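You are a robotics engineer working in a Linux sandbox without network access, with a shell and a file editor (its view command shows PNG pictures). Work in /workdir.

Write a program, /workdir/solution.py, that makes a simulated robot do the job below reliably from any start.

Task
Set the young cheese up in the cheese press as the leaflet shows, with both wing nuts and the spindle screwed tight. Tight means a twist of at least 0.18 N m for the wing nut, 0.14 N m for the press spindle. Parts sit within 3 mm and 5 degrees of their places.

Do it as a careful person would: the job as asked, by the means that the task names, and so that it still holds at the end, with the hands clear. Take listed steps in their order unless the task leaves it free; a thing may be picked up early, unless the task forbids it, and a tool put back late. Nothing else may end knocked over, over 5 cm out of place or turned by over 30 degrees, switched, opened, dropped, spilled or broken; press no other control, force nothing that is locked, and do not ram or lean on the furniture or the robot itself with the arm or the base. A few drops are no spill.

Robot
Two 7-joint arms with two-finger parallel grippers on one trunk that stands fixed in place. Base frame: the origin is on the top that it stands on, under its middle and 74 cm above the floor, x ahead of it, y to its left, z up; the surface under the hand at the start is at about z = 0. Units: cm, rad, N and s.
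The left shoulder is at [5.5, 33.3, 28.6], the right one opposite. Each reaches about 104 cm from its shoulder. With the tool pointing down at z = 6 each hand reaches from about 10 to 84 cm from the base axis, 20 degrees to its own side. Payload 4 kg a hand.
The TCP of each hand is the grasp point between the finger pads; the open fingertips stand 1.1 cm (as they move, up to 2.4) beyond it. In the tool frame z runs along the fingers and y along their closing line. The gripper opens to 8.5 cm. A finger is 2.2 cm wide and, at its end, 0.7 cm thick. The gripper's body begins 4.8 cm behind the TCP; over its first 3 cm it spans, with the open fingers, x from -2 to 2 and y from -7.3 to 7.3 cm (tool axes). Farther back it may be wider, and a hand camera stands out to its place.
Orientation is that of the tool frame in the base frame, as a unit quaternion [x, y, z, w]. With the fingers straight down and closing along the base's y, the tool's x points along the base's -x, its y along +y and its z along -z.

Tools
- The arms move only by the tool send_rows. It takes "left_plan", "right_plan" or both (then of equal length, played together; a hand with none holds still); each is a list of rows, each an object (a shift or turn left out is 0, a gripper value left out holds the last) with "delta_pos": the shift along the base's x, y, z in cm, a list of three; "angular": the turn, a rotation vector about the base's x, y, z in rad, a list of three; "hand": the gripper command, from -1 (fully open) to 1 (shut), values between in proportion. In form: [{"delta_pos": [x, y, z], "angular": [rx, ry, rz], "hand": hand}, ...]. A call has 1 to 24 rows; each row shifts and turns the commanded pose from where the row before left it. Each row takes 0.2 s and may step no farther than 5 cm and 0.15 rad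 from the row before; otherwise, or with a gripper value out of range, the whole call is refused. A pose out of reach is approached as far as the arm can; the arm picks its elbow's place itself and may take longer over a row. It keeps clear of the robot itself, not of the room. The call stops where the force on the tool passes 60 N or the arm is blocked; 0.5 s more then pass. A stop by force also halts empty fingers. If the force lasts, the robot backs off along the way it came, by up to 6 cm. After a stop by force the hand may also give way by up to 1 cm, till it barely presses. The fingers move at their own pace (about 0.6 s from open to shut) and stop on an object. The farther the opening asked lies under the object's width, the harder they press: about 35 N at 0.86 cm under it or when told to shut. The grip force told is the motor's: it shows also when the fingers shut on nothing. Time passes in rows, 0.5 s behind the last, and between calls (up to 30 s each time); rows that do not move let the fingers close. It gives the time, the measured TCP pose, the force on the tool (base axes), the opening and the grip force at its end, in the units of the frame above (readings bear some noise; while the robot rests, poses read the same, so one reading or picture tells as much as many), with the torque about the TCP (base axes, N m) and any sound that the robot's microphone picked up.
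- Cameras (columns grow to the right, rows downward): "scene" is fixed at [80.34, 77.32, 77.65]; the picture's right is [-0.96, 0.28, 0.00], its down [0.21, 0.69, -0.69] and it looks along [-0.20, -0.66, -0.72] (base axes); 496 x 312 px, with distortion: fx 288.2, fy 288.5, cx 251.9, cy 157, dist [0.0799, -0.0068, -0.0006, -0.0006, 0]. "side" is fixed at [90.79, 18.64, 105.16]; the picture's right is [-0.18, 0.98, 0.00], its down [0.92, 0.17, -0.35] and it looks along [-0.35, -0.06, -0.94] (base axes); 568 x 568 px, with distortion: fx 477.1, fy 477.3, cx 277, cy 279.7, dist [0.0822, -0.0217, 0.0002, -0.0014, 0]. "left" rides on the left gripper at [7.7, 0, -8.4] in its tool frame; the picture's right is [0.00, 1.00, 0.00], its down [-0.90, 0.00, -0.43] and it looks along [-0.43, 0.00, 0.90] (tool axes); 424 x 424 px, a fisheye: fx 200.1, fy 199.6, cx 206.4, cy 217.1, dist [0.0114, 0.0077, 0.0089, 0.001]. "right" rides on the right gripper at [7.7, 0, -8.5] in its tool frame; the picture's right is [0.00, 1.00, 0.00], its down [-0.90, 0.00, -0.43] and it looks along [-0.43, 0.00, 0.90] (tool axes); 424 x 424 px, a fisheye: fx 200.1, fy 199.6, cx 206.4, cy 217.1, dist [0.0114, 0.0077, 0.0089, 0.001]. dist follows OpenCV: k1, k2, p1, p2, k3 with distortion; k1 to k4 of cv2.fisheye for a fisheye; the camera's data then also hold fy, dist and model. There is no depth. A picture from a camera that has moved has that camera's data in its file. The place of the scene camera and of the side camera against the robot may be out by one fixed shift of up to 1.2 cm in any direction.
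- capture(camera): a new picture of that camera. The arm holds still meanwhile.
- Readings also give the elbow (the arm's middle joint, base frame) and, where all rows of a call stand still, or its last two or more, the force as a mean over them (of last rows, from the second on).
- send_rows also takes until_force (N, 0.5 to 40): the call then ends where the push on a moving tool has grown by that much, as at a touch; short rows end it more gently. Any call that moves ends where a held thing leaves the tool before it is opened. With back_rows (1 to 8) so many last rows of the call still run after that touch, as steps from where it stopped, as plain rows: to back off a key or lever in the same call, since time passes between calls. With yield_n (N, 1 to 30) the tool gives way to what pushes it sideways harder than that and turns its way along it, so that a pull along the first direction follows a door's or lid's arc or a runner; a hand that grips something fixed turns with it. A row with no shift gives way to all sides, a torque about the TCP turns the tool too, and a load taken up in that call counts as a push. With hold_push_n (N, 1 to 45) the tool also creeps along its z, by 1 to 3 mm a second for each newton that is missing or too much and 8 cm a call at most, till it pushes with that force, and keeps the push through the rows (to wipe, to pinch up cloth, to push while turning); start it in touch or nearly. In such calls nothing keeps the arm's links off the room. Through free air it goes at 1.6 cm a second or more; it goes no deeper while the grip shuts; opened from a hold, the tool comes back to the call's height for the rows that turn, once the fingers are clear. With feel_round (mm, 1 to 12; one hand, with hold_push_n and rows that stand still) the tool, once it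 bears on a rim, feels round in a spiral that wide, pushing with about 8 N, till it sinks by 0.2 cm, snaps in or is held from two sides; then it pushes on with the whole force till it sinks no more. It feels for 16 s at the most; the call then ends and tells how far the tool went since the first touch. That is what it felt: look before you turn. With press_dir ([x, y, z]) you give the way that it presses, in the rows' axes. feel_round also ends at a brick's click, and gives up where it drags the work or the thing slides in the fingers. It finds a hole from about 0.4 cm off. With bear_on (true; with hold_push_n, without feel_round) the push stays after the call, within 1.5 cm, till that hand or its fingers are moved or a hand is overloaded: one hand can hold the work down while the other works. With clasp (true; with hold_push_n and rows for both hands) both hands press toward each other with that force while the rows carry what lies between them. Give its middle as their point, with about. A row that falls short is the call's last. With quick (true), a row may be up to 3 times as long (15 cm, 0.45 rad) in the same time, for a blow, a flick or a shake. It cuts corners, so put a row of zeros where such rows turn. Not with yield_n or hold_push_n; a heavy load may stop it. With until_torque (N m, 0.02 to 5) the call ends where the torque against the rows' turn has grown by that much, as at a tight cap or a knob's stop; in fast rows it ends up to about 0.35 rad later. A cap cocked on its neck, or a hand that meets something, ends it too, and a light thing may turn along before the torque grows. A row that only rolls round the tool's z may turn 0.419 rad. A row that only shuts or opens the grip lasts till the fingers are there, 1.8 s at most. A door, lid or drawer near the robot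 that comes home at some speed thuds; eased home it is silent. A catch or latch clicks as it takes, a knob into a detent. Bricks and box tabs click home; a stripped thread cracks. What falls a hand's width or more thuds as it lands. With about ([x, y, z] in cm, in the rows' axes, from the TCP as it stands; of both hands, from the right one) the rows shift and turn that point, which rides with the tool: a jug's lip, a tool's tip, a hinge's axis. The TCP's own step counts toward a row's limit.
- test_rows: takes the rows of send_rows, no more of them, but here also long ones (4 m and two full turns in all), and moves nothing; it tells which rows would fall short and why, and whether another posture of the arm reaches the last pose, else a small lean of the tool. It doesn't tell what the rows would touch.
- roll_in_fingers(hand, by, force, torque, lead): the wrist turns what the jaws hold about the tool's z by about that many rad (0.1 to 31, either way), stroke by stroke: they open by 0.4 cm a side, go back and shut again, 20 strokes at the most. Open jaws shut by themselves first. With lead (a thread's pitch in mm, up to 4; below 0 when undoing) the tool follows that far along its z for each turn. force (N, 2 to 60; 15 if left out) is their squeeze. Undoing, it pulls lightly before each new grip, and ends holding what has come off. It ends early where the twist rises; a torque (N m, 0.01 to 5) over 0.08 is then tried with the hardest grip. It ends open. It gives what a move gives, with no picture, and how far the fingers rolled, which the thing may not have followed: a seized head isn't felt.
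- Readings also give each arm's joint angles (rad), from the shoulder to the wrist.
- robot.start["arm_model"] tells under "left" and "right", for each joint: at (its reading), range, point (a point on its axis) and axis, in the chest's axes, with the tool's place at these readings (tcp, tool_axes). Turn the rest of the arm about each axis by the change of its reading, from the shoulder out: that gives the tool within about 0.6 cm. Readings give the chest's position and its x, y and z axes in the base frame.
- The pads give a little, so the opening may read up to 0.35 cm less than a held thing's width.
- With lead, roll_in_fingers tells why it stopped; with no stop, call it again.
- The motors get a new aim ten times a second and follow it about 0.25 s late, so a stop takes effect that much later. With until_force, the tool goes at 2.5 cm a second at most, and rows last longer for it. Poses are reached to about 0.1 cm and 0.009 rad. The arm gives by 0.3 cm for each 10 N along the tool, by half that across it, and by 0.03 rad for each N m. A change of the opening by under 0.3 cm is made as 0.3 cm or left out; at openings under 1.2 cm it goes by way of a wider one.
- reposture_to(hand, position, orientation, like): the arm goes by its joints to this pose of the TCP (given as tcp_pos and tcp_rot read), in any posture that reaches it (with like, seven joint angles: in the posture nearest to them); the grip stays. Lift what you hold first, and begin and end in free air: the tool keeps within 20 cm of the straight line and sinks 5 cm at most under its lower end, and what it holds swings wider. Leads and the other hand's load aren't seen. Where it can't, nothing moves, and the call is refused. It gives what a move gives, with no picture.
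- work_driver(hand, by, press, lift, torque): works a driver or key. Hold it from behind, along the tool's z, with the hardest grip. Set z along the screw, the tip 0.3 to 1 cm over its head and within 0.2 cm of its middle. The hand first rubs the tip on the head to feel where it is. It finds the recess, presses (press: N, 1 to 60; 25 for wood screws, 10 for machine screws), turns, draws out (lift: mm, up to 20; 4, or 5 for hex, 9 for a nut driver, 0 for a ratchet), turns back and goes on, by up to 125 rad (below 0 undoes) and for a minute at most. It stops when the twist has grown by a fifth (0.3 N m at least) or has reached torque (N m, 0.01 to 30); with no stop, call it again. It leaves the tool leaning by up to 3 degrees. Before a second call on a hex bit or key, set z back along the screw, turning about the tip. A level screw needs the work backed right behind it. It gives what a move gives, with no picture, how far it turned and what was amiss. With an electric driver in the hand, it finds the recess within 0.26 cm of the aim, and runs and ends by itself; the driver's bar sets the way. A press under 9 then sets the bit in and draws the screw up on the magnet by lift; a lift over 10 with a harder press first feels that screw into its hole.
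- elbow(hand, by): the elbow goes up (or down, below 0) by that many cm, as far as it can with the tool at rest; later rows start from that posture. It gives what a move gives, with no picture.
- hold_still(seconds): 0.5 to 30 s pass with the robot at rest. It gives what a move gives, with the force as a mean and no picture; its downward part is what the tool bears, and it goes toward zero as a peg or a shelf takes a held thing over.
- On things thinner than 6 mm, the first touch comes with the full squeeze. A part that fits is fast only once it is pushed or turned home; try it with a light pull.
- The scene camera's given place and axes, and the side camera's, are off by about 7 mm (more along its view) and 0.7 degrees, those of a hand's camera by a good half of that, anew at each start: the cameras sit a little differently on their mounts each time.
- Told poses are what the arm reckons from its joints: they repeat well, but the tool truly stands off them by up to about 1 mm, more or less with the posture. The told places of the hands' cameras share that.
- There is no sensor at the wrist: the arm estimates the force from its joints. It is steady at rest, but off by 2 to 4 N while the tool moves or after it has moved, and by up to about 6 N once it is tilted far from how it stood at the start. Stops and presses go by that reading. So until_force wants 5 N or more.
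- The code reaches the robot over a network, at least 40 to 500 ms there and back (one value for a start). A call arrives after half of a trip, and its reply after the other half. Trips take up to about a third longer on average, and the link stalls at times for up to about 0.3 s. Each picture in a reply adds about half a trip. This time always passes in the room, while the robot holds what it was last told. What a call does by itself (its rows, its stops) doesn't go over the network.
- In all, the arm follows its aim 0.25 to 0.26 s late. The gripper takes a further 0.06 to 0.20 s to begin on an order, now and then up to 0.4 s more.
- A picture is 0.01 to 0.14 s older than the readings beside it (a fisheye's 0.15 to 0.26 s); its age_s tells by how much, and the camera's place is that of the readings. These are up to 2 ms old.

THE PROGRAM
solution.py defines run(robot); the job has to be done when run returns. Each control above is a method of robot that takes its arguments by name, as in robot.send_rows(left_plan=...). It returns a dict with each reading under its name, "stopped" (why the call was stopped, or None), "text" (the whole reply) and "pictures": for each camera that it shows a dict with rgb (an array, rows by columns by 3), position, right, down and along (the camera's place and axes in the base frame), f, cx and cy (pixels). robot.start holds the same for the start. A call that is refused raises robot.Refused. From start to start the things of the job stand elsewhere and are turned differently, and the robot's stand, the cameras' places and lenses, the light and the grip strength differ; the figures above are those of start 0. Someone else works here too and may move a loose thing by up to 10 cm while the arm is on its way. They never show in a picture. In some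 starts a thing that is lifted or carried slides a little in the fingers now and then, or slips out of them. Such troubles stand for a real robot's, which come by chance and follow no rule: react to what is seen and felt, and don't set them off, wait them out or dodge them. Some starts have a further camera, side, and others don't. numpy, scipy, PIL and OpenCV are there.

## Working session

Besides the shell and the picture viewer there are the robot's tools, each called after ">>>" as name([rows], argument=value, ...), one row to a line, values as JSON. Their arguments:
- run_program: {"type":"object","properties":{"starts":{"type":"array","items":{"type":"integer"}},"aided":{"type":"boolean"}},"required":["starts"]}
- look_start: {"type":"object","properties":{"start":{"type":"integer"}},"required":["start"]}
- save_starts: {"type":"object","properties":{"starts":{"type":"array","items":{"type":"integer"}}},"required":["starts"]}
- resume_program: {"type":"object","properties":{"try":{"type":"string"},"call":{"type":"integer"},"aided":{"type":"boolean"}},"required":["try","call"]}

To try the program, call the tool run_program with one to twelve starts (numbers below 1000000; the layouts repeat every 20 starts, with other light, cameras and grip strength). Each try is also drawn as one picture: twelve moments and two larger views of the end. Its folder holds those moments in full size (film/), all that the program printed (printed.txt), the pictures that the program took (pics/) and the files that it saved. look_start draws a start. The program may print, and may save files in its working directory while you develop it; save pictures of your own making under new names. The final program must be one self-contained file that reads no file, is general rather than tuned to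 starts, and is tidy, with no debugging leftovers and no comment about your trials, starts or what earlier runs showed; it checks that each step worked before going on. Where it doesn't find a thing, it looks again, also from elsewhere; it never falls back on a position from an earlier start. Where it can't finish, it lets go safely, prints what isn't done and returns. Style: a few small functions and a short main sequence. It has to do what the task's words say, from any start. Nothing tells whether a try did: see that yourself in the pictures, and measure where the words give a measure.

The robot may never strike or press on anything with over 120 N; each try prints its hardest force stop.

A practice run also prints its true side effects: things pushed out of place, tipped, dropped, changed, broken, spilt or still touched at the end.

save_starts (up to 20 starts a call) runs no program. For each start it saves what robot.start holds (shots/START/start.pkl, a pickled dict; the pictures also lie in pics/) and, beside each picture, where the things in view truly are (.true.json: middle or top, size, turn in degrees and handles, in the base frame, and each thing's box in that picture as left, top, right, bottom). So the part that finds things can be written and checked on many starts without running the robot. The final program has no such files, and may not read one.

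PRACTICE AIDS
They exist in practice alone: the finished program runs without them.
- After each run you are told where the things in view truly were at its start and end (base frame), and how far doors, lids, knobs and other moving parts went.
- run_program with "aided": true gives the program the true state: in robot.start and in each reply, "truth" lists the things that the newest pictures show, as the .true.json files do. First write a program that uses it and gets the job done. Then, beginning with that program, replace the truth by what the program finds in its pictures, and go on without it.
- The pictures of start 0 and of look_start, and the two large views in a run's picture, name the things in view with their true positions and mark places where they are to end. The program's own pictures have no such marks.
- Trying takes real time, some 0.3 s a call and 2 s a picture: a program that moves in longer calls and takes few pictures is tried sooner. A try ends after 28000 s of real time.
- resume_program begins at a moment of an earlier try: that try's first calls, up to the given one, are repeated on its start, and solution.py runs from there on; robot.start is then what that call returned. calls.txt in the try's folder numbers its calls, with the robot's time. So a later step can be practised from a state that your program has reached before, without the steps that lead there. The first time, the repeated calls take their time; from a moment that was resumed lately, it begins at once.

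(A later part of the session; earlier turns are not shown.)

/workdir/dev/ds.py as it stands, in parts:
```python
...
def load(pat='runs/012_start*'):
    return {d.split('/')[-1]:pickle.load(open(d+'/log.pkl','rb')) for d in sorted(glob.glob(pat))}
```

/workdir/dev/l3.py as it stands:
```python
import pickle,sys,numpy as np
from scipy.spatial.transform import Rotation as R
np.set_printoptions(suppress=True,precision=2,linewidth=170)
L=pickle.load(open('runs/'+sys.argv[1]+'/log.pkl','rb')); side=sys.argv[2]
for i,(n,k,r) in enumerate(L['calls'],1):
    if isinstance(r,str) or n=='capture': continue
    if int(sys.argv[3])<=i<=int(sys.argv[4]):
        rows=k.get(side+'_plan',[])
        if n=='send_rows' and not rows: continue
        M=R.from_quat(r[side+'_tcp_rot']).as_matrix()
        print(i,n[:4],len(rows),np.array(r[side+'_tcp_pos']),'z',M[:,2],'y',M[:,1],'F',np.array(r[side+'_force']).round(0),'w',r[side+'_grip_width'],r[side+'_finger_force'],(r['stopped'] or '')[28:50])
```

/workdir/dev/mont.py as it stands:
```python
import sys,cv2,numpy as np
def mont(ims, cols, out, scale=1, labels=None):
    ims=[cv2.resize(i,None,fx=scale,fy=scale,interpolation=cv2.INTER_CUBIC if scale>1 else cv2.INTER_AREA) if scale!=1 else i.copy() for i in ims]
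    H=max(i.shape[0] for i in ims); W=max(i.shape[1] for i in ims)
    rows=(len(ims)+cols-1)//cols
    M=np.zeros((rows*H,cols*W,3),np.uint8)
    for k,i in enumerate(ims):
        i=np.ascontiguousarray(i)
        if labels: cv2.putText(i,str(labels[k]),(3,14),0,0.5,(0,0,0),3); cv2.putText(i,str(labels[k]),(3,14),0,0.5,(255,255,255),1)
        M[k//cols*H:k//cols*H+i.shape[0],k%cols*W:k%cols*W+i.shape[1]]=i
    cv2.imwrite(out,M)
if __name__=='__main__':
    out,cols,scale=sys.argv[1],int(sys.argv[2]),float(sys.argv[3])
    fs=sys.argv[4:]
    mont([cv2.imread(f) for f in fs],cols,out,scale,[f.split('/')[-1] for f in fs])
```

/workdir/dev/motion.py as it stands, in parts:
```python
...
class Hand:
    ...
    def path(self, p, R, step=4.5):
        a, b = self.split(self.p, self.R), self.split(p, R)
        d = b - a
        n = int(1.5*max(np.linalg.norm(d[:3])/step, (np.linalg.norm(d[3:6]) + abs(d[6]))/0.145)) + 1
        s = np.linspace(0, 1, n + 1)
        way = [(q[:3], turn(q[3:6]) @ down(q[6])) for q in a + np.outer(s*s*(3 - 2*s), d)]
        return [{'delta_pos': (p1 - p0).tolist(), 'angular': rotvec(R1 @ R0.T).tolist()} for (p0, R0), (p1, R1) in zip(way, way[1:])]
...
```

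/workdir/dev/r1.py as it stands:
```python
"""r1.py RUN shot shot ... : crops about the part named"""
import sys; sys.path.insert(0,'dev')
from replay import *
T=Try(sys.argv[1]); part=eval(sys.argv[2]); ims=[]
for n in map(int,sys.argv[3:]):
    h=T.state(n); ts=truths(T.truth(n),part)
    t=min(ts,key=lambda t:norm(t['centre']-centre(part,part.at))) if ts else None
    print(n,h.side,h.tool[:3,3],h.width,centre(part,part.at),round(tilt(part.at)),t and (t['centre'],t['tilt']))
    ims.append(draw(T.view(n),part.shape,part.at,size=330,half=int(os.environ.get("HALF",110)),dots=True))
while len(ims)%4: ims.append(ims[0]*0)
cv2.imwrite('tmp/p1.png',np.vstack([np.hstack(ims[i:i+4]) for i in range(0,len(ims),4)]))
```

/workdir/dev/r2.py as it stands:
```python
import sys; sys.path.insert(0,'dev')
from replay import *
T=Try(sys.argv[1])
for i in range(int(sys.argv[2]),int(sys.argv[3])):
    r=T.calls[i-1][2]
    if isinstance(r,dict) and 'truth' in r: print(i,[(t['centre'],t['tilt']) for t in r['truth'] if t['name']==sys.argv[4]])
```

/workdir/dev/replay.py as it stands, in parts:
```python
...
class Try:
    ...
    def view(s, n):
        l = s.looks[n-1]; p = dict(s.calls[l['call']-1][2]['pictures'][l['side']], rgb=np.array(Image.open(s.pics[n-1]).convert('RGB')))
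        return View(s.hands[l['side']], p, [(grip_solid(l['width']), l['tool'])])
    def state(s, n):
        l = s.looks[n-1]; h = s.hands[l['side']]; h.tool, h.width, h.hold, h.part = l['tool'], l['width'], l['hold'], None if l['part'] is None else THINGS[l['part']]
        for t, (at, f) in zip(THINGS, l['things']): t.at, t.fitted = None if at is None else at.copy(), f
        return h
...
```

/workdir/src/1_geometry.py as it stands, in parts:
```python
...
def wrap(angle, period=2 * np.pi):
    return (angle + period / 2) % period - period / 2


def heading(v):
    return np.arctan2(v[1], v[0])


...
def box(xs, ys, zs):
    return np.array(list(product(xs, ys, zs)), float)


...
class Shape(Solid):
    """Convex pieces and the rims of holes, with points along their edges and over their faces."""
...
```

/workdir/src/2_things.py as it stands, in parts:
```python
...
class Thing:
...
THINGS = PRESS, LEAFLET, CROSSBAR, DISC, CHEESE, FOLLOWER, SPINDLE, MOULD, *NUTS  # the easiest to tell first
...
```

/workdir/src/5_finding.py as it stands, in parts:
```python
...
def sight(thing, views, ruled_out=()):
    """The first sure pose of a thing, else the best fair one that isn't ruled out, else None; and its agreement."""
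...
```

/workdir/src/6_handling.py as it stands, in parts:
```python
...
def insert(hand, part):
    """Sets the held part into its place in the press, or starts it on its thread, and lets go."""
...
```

View /workdir/tmp/p1.png

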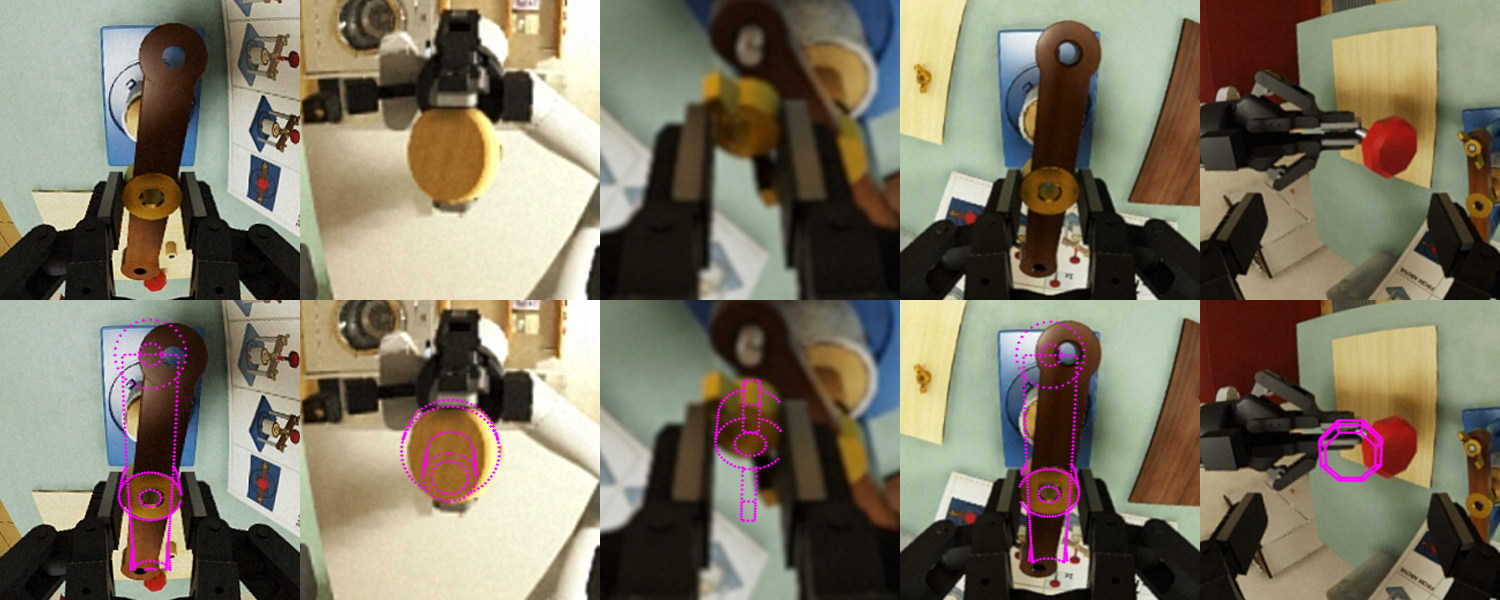

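```bash
cd /workdir; export OMP_NUM_THREADS=1; grep -n "follower" -A1 runs/027_start66/dev.txt | grep -v "^--" | sed -n 1,70p | cut -c1-120 | grep -v "last view"; HALF=110 python3 dev/r1.py 027_start66 FOLLOWER 62 63 64 65 66 67 68
```

```text
8:  guess follower [ 51.86 -40.72   0.88] 1 0.87
9-  guess spindle [56.71 34.07  3.26] 90 0.69
93:[234/54][237/55][240/56]  guess follower [ 55.04 -43.03   4.5 ] 175 0.15
94:  guess follower [ 49.83 -33.84   0.85] 0 0.88
95:[244/57][247/58][250/59]  guess follower [ 49.81 -33.87   0.83] 0 0.87
96:in place? follower [-24.47 -11.73  -6.17] 0.4
97:roomiest follower 95 5.44 2.4 [ 49.85 -33.87   5.11   0.     0.01  -0.     0.08]
98:[256/60]  recheck follower [ 0. -0.  0.] 0.5 0.86
100:[259/61]  recheck follower [0.01 0.   0.01] 0.2 0.85
102:closed follower 2.36
103-TEXT heard: thud
104:Trying the follower again: DROP
105:[273/62][276/63][279/64]  guess follower [ 49.15 -16.15   3.17] 176 0.66
106:in place? follower [-7.47 -6.94 -6.29] 176.4
107-holder [ 1.65 -0.46 -1.94] 0.47
108:roomiest follower 4 0.74 4.9 [ 49.19 -16.16   3.74  -0.02   0.02   0.     1.97]
109:[285/65]  recheck follower [ 0.01  0.03 -0.07] 175.6 0.62
111:[288/66]  recheck follower [0.02 0.02 0.02] 175.7 0.58
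113:closed follower 4.91
114-[296/67][304/68]  held [-0.   -0.01 -0.02] [0.59 0.05 0.24] 0.25
116:Trying the follower again: the follower does not sit right in the fingers
117:[322/69][325/70][328/71]  guess follower [ 50.79 -29.8    9.63] 114 0.24
118:  guess follower [ 51.07 -32.58   3.57] 114 0.78
119:[332/72][335/73][338/74]  guess follower [ 51.09 -32.6    3.48] 114 0.85
120:in place? follower [-24.   -12.31  -5.26] 114.4
121:roomiest follower 2 5.24 4.9 [ 50.8  -33.07   4.4    0.    -0.     0.     1.01]
122:[345/75]  recheck follower [-0.02 -0.01  0.08] 115.2 0.84
124:[348/76]  recheck follower [ 0.01 -0.01  0.01] 115.3 0.84
126:closed follower 4.88
127-[355/77][363/78]  held [-0.    0.   -0.05] [-0.12  0.02 -2.12] 0.69
129:  recheck follower [0.01 0.15 0.05] 57.0 0.75
130:[367/79]  recheck follower [-0.   -0.06 -0.01] 57.3 0.74
131:[370/80]  recheck follower [0.04 0.01 0.04] 57.4 0.74
133:closed follower 2.32
134:roomiest follower 19 0.59 2.3 [44.21 -7.31 11.23  0.01  0.01 -0.    0.05]
135-[379/81]  held [-0.   -0.03 -0.04] [-0.78  0.08 -0.19] 0.6
144:lowered follower False 0.22
145-[392/83][395/84][398/85]  recheck press [0.05 0.06 0.  ] 0.1 0.78
146:  in press follower [ 0.01 -0.04 -0.01] 1.2 0.74
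147:in place? follower [-0.03 -0.   -0.01] 1.2
148-[403/86][406/87][409/88]  guess crossbar [64.81 23.93  0.8 ] 0 0.66
62 right [ 48.24 -15.89  17.67] 8.51 [ 48.21 -15.95   3.46] 0 ([49.8, -16.4, 3.0], 41)
63 right [ 48.26 -15.97  17.62] 8.51 [ 48.21 -15.95   3.46] 0 ([49.8, -16.4, 3.0], 41)
64 right [ 48.22 -15.97  17.64] 8.51 [ 48.21 -15.95   3.46] 0 ([49.8, -16.4, 3.0], 41)
65 right [ 49.32 -16.03   8.72] 6.32 [ 49.18 -16.27   1.22] 176 ([49.8, -16.4, 3.0], 41)
66 right [ 49.22 -16.02   3.71] 6.32 [ 49.13 -16.26   1.15] 176 ([49.8, -16.4, 3.0], 41)
67 right [ 52.01 -25.07  27.73] 4.91 [ 52.01 -22.5   27.8 ] 88 ([51.6, -24.3, 28.4], 58)
68 left [ 51.91 -13.2   28.13] 8.51 [ 52.01 -22.5   27.8 ] 88 ([51.6, -24.3, 28.4], 58)
```

View /workdir/tmp/p1.png

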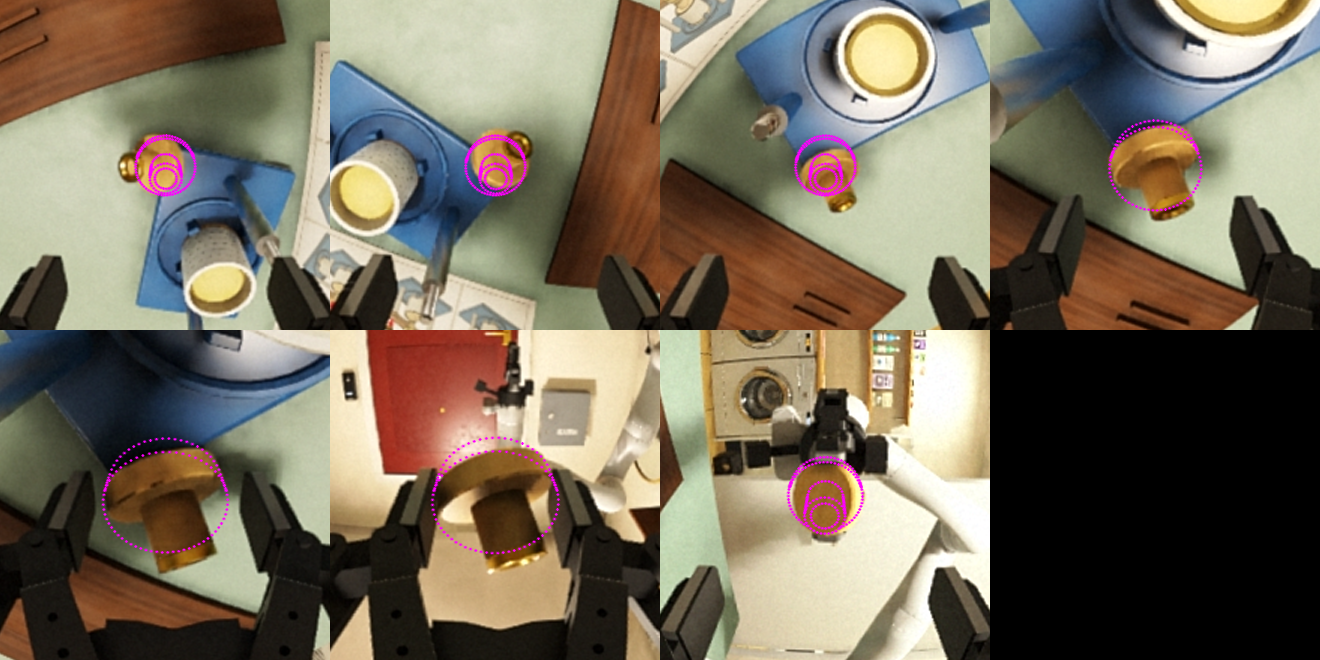

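```bash
cd /workdir; export OMP_NUM_THREADS=1; python3 dev/r2.py 027_start74 1 1400 'cheese press leaflet' | uniq -f1 | grep -v '\[\]' | uniq -f1| head; python3 - <<'E'
import json,glob
for s in (0,1,2,3,7,11):
    T={}
    for f in glob.glob('shots/%d/**/*.true.json'%s,recursive=True):
        d=json.load(open(f)); d=d if isinstance(d,list) else d.get('things',d)
        for t in d: T[t['name']]=t
    print(s,[(k,{a:b for a,b in v.items() if a in('centre','size','turn','yaw','top')}) for k,v in T.items() if 'board' in k or 'tray' in k]); 
print(list(T))
E
```

```text
1 [([25.0, 11.5, 13.3], 0)]
1125 [([25.0, 11.6, 13.3], 0)]
1126 [([25.8, 11.7, 13.8], 2)]
1127 [([25.9, 11.8, 13.8], 1)]
1128 [([25.8, 11.8, 13.7], 1)]
1129 [([25.9, 11.6, 13.3], 0)]
0 [('mould parts board', {'centre': [52.4, -19.3, 0.8], 'size': [26.0, 29.6, 1.6], 'yaw': 86.0}), ('spindle parts board', {'centre': [52.1, 39.6, 1.9], 'size': [26.0, 29.6, 3.8], 'yaw': 87.0})]
1 [('spindle parts board', {'centre': [49.0, 38.5, 1.9], 'size': [26.0, 29.6, 3.8], 'yaw': 90.0}), ('mould parts board', {'centre': [48.3, -16.2, 0.8], 'size': [26.0, 29.6, 1.6], 'yaw': 98.0})]
2 [('spindle parts board', {'centre': [54.0, 23.5, 1.9], 'size': [26.0, 29.6, 3.8], 'yaw': 90.0}), ('mould parts board', {'centre': [52.5, -34.2, 0.8], 'size': [26.0, 29.6, 1.6], 'yaw': 94.0})]
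3 [('spindle parts board', {'centre': [54.4, 24.8, 1.9], 'size': [26.0, 29.6, 3.8], 'yaw': 93.0}), ('mould parts board', {'centre': [54.0, -35.5, 0.8], 'size': [26.0, 29.6, 1.6], 'yaw': 90.0})]
7 [('mould parts board', {'centre': [49.0, -30.5, 0.8], 'size': [26.0, 29.6, 1.6], 'yaw': 90.0}), ('spindle parts board', {'centre': [51.8, 29.3, 1.9], 'size': [26.0, 29.6, 3.8], 'yaw': 84.0})]
11 [('spindle parts board', {'centre': [47.6, 33.9, 1.9], 'size': [26.0, 29.6, 3.8], 'yaw': 91.0}), ('mould parts board', {'centre': [49.0, -25.5, 0.8], 'size': [26.0, 29.6, 1.6], 'yaw': 90.0})]
['cheese press', 'draining disc', 'cheese mould', 'young cheese', 'wooden follower', 'crossbar', 'press spindle', 'wing nut', 'spindle parts board', 'mould parts board', 'cheese press leaflet']
```

```bash
cd /workdir; export OMP_NUM_THREADS=1; python3 dev/l3.py 027_start74 left 1112 1130 | cut -c1-140; python3 dev/l3.py 027_start74 right 1116 1130| cut -c1-140;  python3 - <<'E'
import sys; sys.path.insert(0,'dev')
from replay import *
T=Try('027_start74')
n=max(i for i,l in enumerate(T.looks,1) if l['call']<1125); print(n,T.looks[n-1]['call']); T.state(n)
for t in THINGS: print(t.name, None if t.at is None else (t.middle, round(heading(t.at[:,0])*57)))
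for i in range(1120,1130): print(i, T.calls[i-1][2]['left_elbow'] if 'left_elbow' in T.calls[i-1][2] else '', T.calls[i-1][2].get('left_joint angles'))
E
grep -n "/2[0-9][0-9]\]" runs/027_start74/dev.txt | grep -E "\[11[0-4]" | cut -c1-150
```

```text
1112 send 9 [50.87  5.88  2.62] z [ 0.01 -0.02 -1.  ] y [ 0.96 -0.28  0.02] F [-1.  2. -1.] w 3.48 0.0 
1113 hold 0 [50.88  5.87  2.63] z [ 0.01 -0.02 -1.  ] y [ 0.96 -0.28  0.02] F [-1.  2. -1.] w 3.48 0.1 
1115 send 2 [50.87  5.87  2.65] z [ 0.01 -0.02 -1.  ] y [ 0.96 -0.28  0.02] F [-1.  1. -1.] w 2.04 23.6 
1116 send 11 [50.86  5.89  8.66] z [ 0.02 -0.02 -1.  ] y [ 0.96 -0.28  0.02] F [-1.  0. -4.] w 2.04 24.0 
1119 send 6 [50.81  5.93 20.72] z [ 0.01 -0.02 -1.  ] y [ 0.96 -0.28  0.02] F [-1.  0. -2.] w 2.04 23.5 
1120 send 22 [57.16 25.66 20.66] z [-0.44  0.5  -0.74] y [ 0.76 -0.23 -0.61] F [-2. -2. -1.] w 2.04 23.9 
1121 send 4 [57.14 25.62 13.21] z [-0.47  0.51 -0.72] y [ 0.74 -0.22 -0.64] F [-2. -1. -0.] w 2.04 23.5 
1122 send 24 [57.16 25.69  4.45] z [-0.47  0.51 -0.72] y [ 0.74 -0.22 -0.64] F [-1. -1.  1.] w 2.04 23.4 
1123 send 11 [57.24 25.6   3.82] z [-0.47  0.51 -0.72] y [ 0.74 -0.22 -0.64] F [-2. -1. -0.] w 2.04 23.8 : the force on the too
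1124 send 2 [57.18 25.62  4.29] z [-0.47  0.51 -0.72] y [ 0.74 -0.22 -0.64] F [-0. -0. -2.] w 2.04 23.6 
1125 send 2 [57.2  25.6   4.35] z [-0.48  0.5  -0.72] y [ 0.74 -0.21 -0.64] F [-0. -0. -1.] w 3.0 0.0 
1126 send 8 [59.81 22.76  8.85] z [-0.45  0.5  -0.74] y [ 0.75 -0.23 -0.61] F [-2.  2. -2.] w 3.0 0.0 
1128 send 2 [59.81 22.78  8.81] z [-0.45  0.5  -0.74] y [ 0.75 -0.23 -0.61] F [-1. -0. -2.] w 8.52 0.1 
1129 send 3 [59.66 22.91 13.87] z [-0.35  0.49 -0.79] y [ 0.8  -0.29 -0.53] F [-0. -0. -1.] w 8.52 0.0 
1130 send 17 [56.3  26.58 14.15] z [-0.  0. -1.] y [ 0.96  0.29 -0.  ] F [ 0.  1. -1.] w 8.52 0.1 
1117 send 2 [ 45.96 -39.99  30.  ] z [ 0.01  0.   -1.  ] y [ 0. -1. -0.] F [1. 0. 2.] w 8.52 0.0 
1118 send 8 [ 45.95 -39.99  35.99] z [ 0.01  0.   -1.  ] y [ 0. -1. -0.] F [-0. -1. -1.] w 8.52 0.0 
1127 send 3 [ 45.96 -40.06  29.97] z [ 0.  0. -1.] y [ 0. -1. -0.] F [ 1. -2.  0.] w 8.52 0.1 
213 1114
press (array([51.79, -2.13,  2.18]), -1)
leaflet (array([24.67, 11.18, 13.27]), -5)
crossbar (array([51.74, -2.14, 13.05]), 178)
draining disc (array([51.89, -2.12,  2.24]), 2)
cheese (array([51.92, -2.05,  4.56]), 4)
follower (array([51.9 , -2.06,  8.21]), -2)
spindle (array([49.03, 38.48,  3.26]), -38)
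mould (array([51.81, -2.08,  5.44]), -1)
wing nut (array([44.79, -1.94, 14.79]), 14)
wing nut (array([50.86,  5.92,  0.78]), 73)
1120 [40.19, 16.4, 46.69] [0.468, 1.119, 0.51, 0.604, 0.03, 2.049, -1.237]
1121 [41.7, 15.78, 42.6] [0.464, 1.223, 0.49, 0.635, 0.0, 1.965, -1.285]
1122 [43.0, 15.19, 38.02] [0.463, 1.337, 0.471, 0.663, -0.033, 1.836, -1.337]
1123 [43.1, 15.21, 37.61] [0.463, 1.349, 0.469, 0.654, -0.035, 1.831, -1.342]
1124 [43.01, 15.2, 37.9] [0.463, 1.34, 0.469, 0.66, -0.033, 1.834, -1.34]
1125 [43.1, 15.29, 37.8] [0.459, 1.342, 0.469, 0.653, -0.037, 1.841, -1.346]
1126 [43.5, 15.3, 35.8] [0.456, 1.389, 0.628, 0.363, -0.182, 2.054, -1.306]
1127 [43.5, 15.4, 35.79] [0.456, 1.391, 0.628, 0.363, -0.182, 2.056, -1.306]
1128 [43.49, 15.3, 35.7] [0.457, 1.391, 0.63, 0.363, -0.18, 2.054, -1.306]
1129 [40.1, 13.4, 43.59] [0.539, 1.197, 0.646, 0.641, -0.136, 1.88, -1.253]
370:[1098/209][1101/210][1104/211]  guess wing nut [49.94  6.22  0.8 ] 90 0.54
374:[1111/212]  recheck wing nut [-0.02 -0.01 -0.03] 88.9 0.57
376:[1114/213]  recheck wing nut [-0.02 -0.01  0.01] 87.9 0.61
380:[1133/214][1136/215][1139/216]  guess wing nut [55.83 27.62  1.79] 92 0.58
384:[1146/217]  recheck wing nut [-0.03  0.04 -0.03] 92.1 0.56
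386:[1149/218]  recheck wing nut [-0.02  0.   -0.03] 91.0 0.57
```

```bash
cd /workdir; export OMP_NUM_THREADS=1; cat > dev/r3.py <<'E'
import sys; sys.path.insert(0,'dev')
from replay import *
import core
core.dev=lambda *a,**k:None
SLAB=Shape([box((-13,13),(-14.8,14.8),(0,.8))],step=.6)
B=[Thing('mould parts board',SLAB,.45,(.47,.4,-.82),(.15,.2,.4),7,np.pi,level=.8),Thing('spindle parts board',SLAB,.45,(.1,.15,.08),(.06,.1,.3),7,np.pi,level=.8)]
for r in sys.argv[1:]:
    T=Try(r); T.state(19); views=[T.view(n) for n in (1,2,3,4,5,6,7,8,9,10,11,14,15,16)]
    tr=T.L['start']['truth']; out=[]
    for t in THINGS[2:]: t.at=None
    for b in B:
        t0=time.time(); at,fit=sight(b,views); t=[t for t in tr if t['name']==b.name]
        if at is None or not t: out.append(('none',fit)); continue
        t=t[0]; out.append((np.round(at[:2,3]-t['centre'][:2],1),round(np.degrees(wrap(heading(at[:,0])-np.radians(t['yaw']),np.pi)),1),round(fit,2),round(time.time()-t0,1)))
    print(r,*out)
E
nproc; ls runs | grep -E "^02[57]" | xargs -P 4 -n 5 python3 dev/r3.py 2>&1 | grep -v guess | sed 's/np.float64//g'
```

```text
1
025_start12 (array([-0.2,  0. ]), (-0.2), (0.74), 3.4) (array([-0.1,  0.1]), (-0.6), (0.8), 3.0)
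025_start16 (array([-0.3,  0. ]), (-0.1), (0.87), 2.7) (array([-0.2, -0.1]), (-0.0), (0.91), 3.0)
025_start18 (array([ 0. , -0.1]), (-0.2), (0.92), 2.9) (array([-0.2, -0. ]), (-0.1), (0.9), 3.2)
025_start40 (array([ 0. , -0.1]), (-0.2), (0.93), 3.1) (array([ 0.1, -0.1]), (0.2), (0.92), 2.8)
025_start41 (array([ 0., -0.]), (-0.5), (0.92), 3.0) (array([0.1, 0. ]), (0.3), (0.84), 2.9)
025_start43 (array([0.1, 0.1]), (0.1), (0.86), 3.2) (array([0.1, 0.1]), (0.2), (0.89), 3.3)
025_start44 (array([-0.1,  0.1]), (-0.6), (0.77), 3.2) (array([-0.1, -0. ]), (0.2), (0.93), 2.9)
025_start48 (array([-0.,  0.]), (0.5), (0.88), 2.9) (array([-0., -0.]), (0.1), (0.84), 3.0)
025_start57 (array([0. , 0.1]), (0.2), (0.83), 3.1) (array([-0. ,  0.1]), (-0.0), (0.87), 3.4)
025_start9 (array([ 0.2, -0. ]), (0.0), (0.91), 3.2) (array([ 0.2, -0.1]), (0.1), (0.91), 3.0)
027_start60 (array([-0.1,  0.1]), (0.1), (0.91), 3.5) (array([-0.1,  0.2]), (0.3), (0.91), 3.4)
027_start61 (array([0.2, 0.2]), (-0.4), (0.92), 3.5) (array([0. , 0.1]), (0.4), (0.93), 3.2)
027_start62 (array([0.1, 0.1]), (0.7), (0.92), 3.1) (array([0. , 0.1]), (0.3), (0.86), 3.0)
027_start63 (array([ 0.1, -0. ]), (0.1), (0.85), 3.2) (array([-0.1, -0. ]), (0.1), (0.77), 3.2)
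027_start65 (array([-0., -0.]), (-0.0), (0.91), 2.9) (array([ 0. , -0.1]), (0.4), (0.82), 2.4)
027_start66 (array([0., 0.]), (0.4), (0.93), 3.6) (array([0. , 0.1]), (0.3), (0.88), 3.6)
027_start70 (array([ 0. , -0.1]), (-0.4), (0.9), 3.4) (array([-0. , -0.2]), (-0.1), (0.91), 3.1)
027_start71 (array([0.1, 0. ]), (-0.0), (0.84), 3.0) (array([-0. ,  0.1]), (-0.3), (0.88), 3.2)
027_start74 (array([ 0.1, -0.1]), (-0.2), (0.91), 3.2) (array([  0. , -59.1]), (-0.1), (0.93), 4.5)
027_start79 (array([0., 0.]), (0.2), (0.87), 3.2) (array([-0. ,  0.1]), (0.5), (0.91), 1.6)
```

```bash
cd /workdir; export OMP_NUM_THREADS=1; tail -12 runs/027_start62/dev.txt | cut -c1-130; N=$(grep -o '/[0-9]*\]' runs/027_start62/dev.txt | tail -1 | tr -d '/]'); C=$(grep -o '\[[0-9]*/' runs/027_start62/dev.txt | tail -1 | tr -d '[/'); python3 dev/l3.py 027_start62 left $((C-4)) $((C+3)); HALF=60 python3 dev/r1.py 027_start62 'NUTS[0]' $((N-6)) $((N-5)) $((N-1)) $N; python3 dev/r2.py 027_start62 $((C-4)) $((C+5)) 'wing nut' | uniq -f1
```

```text
Trying the wing nut again: the wing nut cannot be gripped properly as it lies
[957/186][960/187][963/188]  guess wing nut [57.41 27.22  1.77] 86 0.43
in place? wing nut [ 37.81 -10.2  -12.94] 85.6
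in place? wing nut [ 37.81 -10.2  -12.94] 85.6
roomiest wing nut 1 2.75 4 [58.91 27.27  3.31  0.18 -0.04  0.    0.31]
[969/189]  recheck wing nut [-0.01  0.02 -0.12] 87.8 0.51
  last view 0.55
[972/190]  recheck wing nut [-0.03 -0.11  0.03] 92.0 0.58
  last view 0.67
closed wing nut 2.76
Trying the wing nut again: the fingers read 2.76 cm on the wing nut
Gave up: the wing nut could not be fitted. Not done: wing nut, wing nut, spindle
968 hold 0 [58.7  26.38  8.15] z [ 0.04  0.18 -0.98] y [ 0.2  -0.96 -0.17] F [-1.  0.  1.] w 5.4 0.1 
970 send 9 [59.1  26.81  3.4 ] z [-0.03  0.3  -0.95] y [ 0.23 -0.93 -0.3 ] F [-2. -2.  7.] w 5.64 2.5 
971 hold 0 [59.1  26.81  3.4 ] z [-0.03  0.3  -0.95] y [ 0.23 -0.93 -0.3 ] F [-2. -2.  7.] w 5.64 2.0 
973 send 2 [59.29 27.46  4.32] z [-0.03  0.32 -0.95] y [ 0.23 -0.92 -0.32] F [-2.  6. 20.] w 2.76 22.3 
974 send 2 [59.24 27.44  4.36] z [-0.03  0.32 -0.95] y [ 0.23 -0.92 -0.32] F [-0.  2. -2.] w 3.75 0.1 
975 send 8 [59.14 25.25  8.76] z [-0.04  0.31 -0.95] y [ 0.22 -0.92 -0.31] F [-2.  0. -2.] w 3.75 0.0 
184 left [58.52 27.58  8.5 ] 3.57 [58.54 27.58  1.65] 91 ([58.5, 27.5, 1.7], 90)
185 left [58.46 27.6   3.53] 3.57 [58.51 27.6   1.66] 89 ([58.5, 27.5, 1.7], 90)
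189 left [58.7  26.38  8.15] 5.4 [58.44 27.43  1.85] 86 ([58.3, 27.4, 1.7], 90)
190 left [59.1  26.81  3.4 ] 5.64 [58.42 27.48  1.68] 88 ([58.3, 27.4, 1.6], 90)
968 [([45.9, 14.7, 1.9], 0), ([58.3, 27.4, 1.7], 90)]
970 [([45.9, 14.7, 1.8], 0), ([58.3, 27.4, 1.6], 90)]
973 [([46.0, 15.3, 1.9], 0), ([58.6, 27.5, 1.8], 88)]
974 [([46.0, 15.3, 1.9], 0), ([58.6, 27.5, 1.7], 90)]
975 [([46.0, 15.3, 1.9], 0), ([58.4, 27.5, 1.7], 90)]
```

View /workdir/tmp/p1.png

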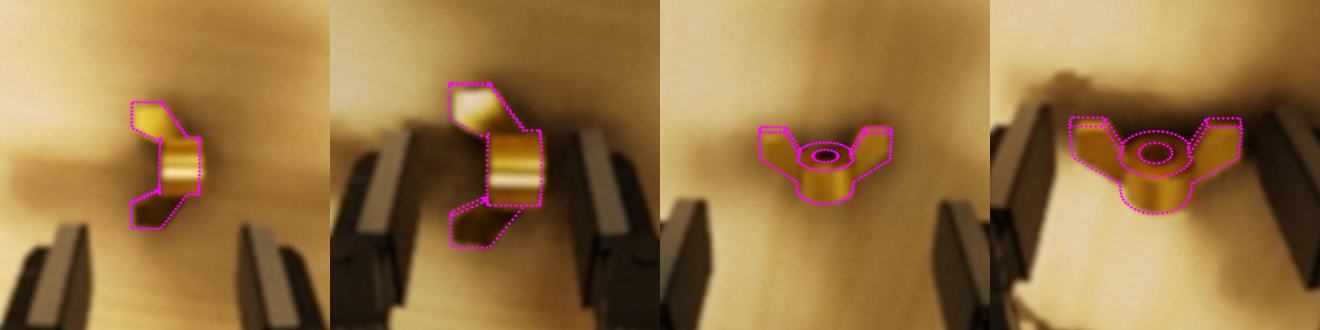

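```bash
cd /workdir; export OMP_NUM_THREADS=1; python3 - <<'E'
import pickle,glob,numpy as np,collections
for f in sorted(glob.glob('runs/02[57]*/log.pkl')):
    C=pickle.load(open(f,'rb'))['calls']; out=[]
    for i,(n,k,r) in enumerate(C[:-1]):
        for side in('left','right'):
            rows=k.get(side+'_plan',[])
            if len(rows)==2 and 'hand' in rows[0] and not isinstance(r,str) and abs((1-rows[0]['hand'])*4.25-4.55)<.01:
                out.append((r[side+'_grip_width'],r[side+'_finger_force'],C[i+1][2][side+'_finger_force']))
    print(f[5:17],out,end=' ')
E
cat dev/q2.py dev/sub.py
```

```text
025_start12/ [(4.76, 6.3, 6.9)] 025_start16/ [(4.76, 4.8, 4.6)] 025_start18/ [(4.73, 6.4, 6.4)] 025_start40/ [(4.76, 7.4, 7.4)] 025_start41/ [(4.76, 5.7, 5.7)] 025_start43/ [(4.68, 5.0, 0.0), (4.76, 7.1, 7.2)] 025_start44/ [(4.71, 3.1, 3.2)] 025_start48/ [(4.72, 3.7, 3.5)] 025_start57/ [(4.74, 4.9, 4.7)] 025_start9/l [(4.76, 7.5, 7.9)] 027_start60/ [(4.72, 5.2, 6.1), (4.76, 4.4, 3.9)] 027_start61/ [(4.67, 6.4, 6.2)] 027_start62/ [(4.77, 4.6, 4.1)] 027_start63/ [] 027_start65/ [(4.77, 7.7, 7.4)] 027_start66/ [(4.68, 3.4, 3.1)] 027_start70/ [(4.75, 6.2, 6.3)] 027_start71/ [(4.77, 5.0, 4.7)] 027_start74/ [(4.73, 2.6, 2.5), (4.68, 3.1, 3.6)] 027_start79/ [] """coverage of grips for parts that lie near the press"""
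import sys; sys.path.insert(0,'dev')
from replay import *
import core
core.dev=lambda *a,**k:None
T=Try('024_start9'); hands=[T.hands['left'],T.hands['right']]
def scene(rng,part):
    for t in THINGS: t.at=None
    PRESS.at=pose([rng.uniform(44,52),rng.uniform(-8,12),0],rng.uniform(0,np.pi)*Z)
    LEAFLET.at=pose([24.8,PRESS.at[1,3],0])
    for p in PARTS:
        if p is part: break
        p.at=seat_of(p)
    solid=[t for t in others(part)]
    while True:
        rest=part.rests[rng.integers(len(part.rests))]
        if rest[0] in (15,20): continue
        at=pose(spin=rng.uniform(0,6.28)*Z)@pose(spin=np.radians(rest[0])*X)@pose(spin=np.radians(rest[1])*Z)
        xy=np.array([rng.uniform(-14,14),rng.uniform(-11,11),0]); on=abs(xy[0])<9 and abs(xy[1])<5.8
        at=pose(apply(PRESS.at,xy)-[*apply(at,part.shape.middle)[:2],apply(at,part.shape.corners)[:,2].min()-1.8*on])@at
        c=apply(at,part.shape.cloud); ok=True
        for t in solid:
            l=apply(inv(t.at),c); h=t.shape.planes[:,:3]@l.T+t.shape.planes[:,3:]
            if (np.maximum.reduceat(h,t.shape.firsts)<0).any(): ok=False
            if t is MOULD and (norm(l[:,:2],axis=1)<2.9).any(): ok=False
        if ok: part.at=at; return xy,on,rest
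def normal(hand,part):
    g=side_grips(part) if tilt(part.at)>58 else axial_grips(part,(0,-.17,.17,-.35,.35))
    return roomiest(hand,part,g,part.at[:3,2])
def can(f):
    try: return f()
    except Setback: return None
if __name__=='__main__':
  for part in [eval(a) for a in sys.argv[2:]]:
    rng=np.random.default_rng(1); res=[]; t0=time.time(); bad=[]
    for k in range(int(sys.argv[1])):
        xy,on,rest=scene(rng,part)
        for h in hands: h.part=None
        hs=sorted(hands,key=lambda h:-h.outward*(part.middle[1]-PRESS.at[1,3]))
        r=0 if can(lambda:normal(hs[0],part)) else None
        if r is None:
            r=4
            for j,sh in enumerate(([0], [-.15, .15, -.3, .3], [-.5, .5, -.75, .75, -.95, .95])):
                G=list(rough_grips(part,sh))
                if any(can(lambda:roomiest(h,part,G,utmost=72)) for h in hs): r=j+1; break
        res.append(r)
        if r==4: bad.append((xy[:2].round(1).tolist(),rest[0],round(part.middle[0])))
    print(part.name,np.bincount(res,minlength=5),round(time.time()-t0),bad)
def sub(p, *pairs):
    s=open(p).read()
    for a,b in pairs:
        assert s.count(a)==1,(p,a,s.count(a)); s=s.replace(a,b)
    open(p,'w').write(s)
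```

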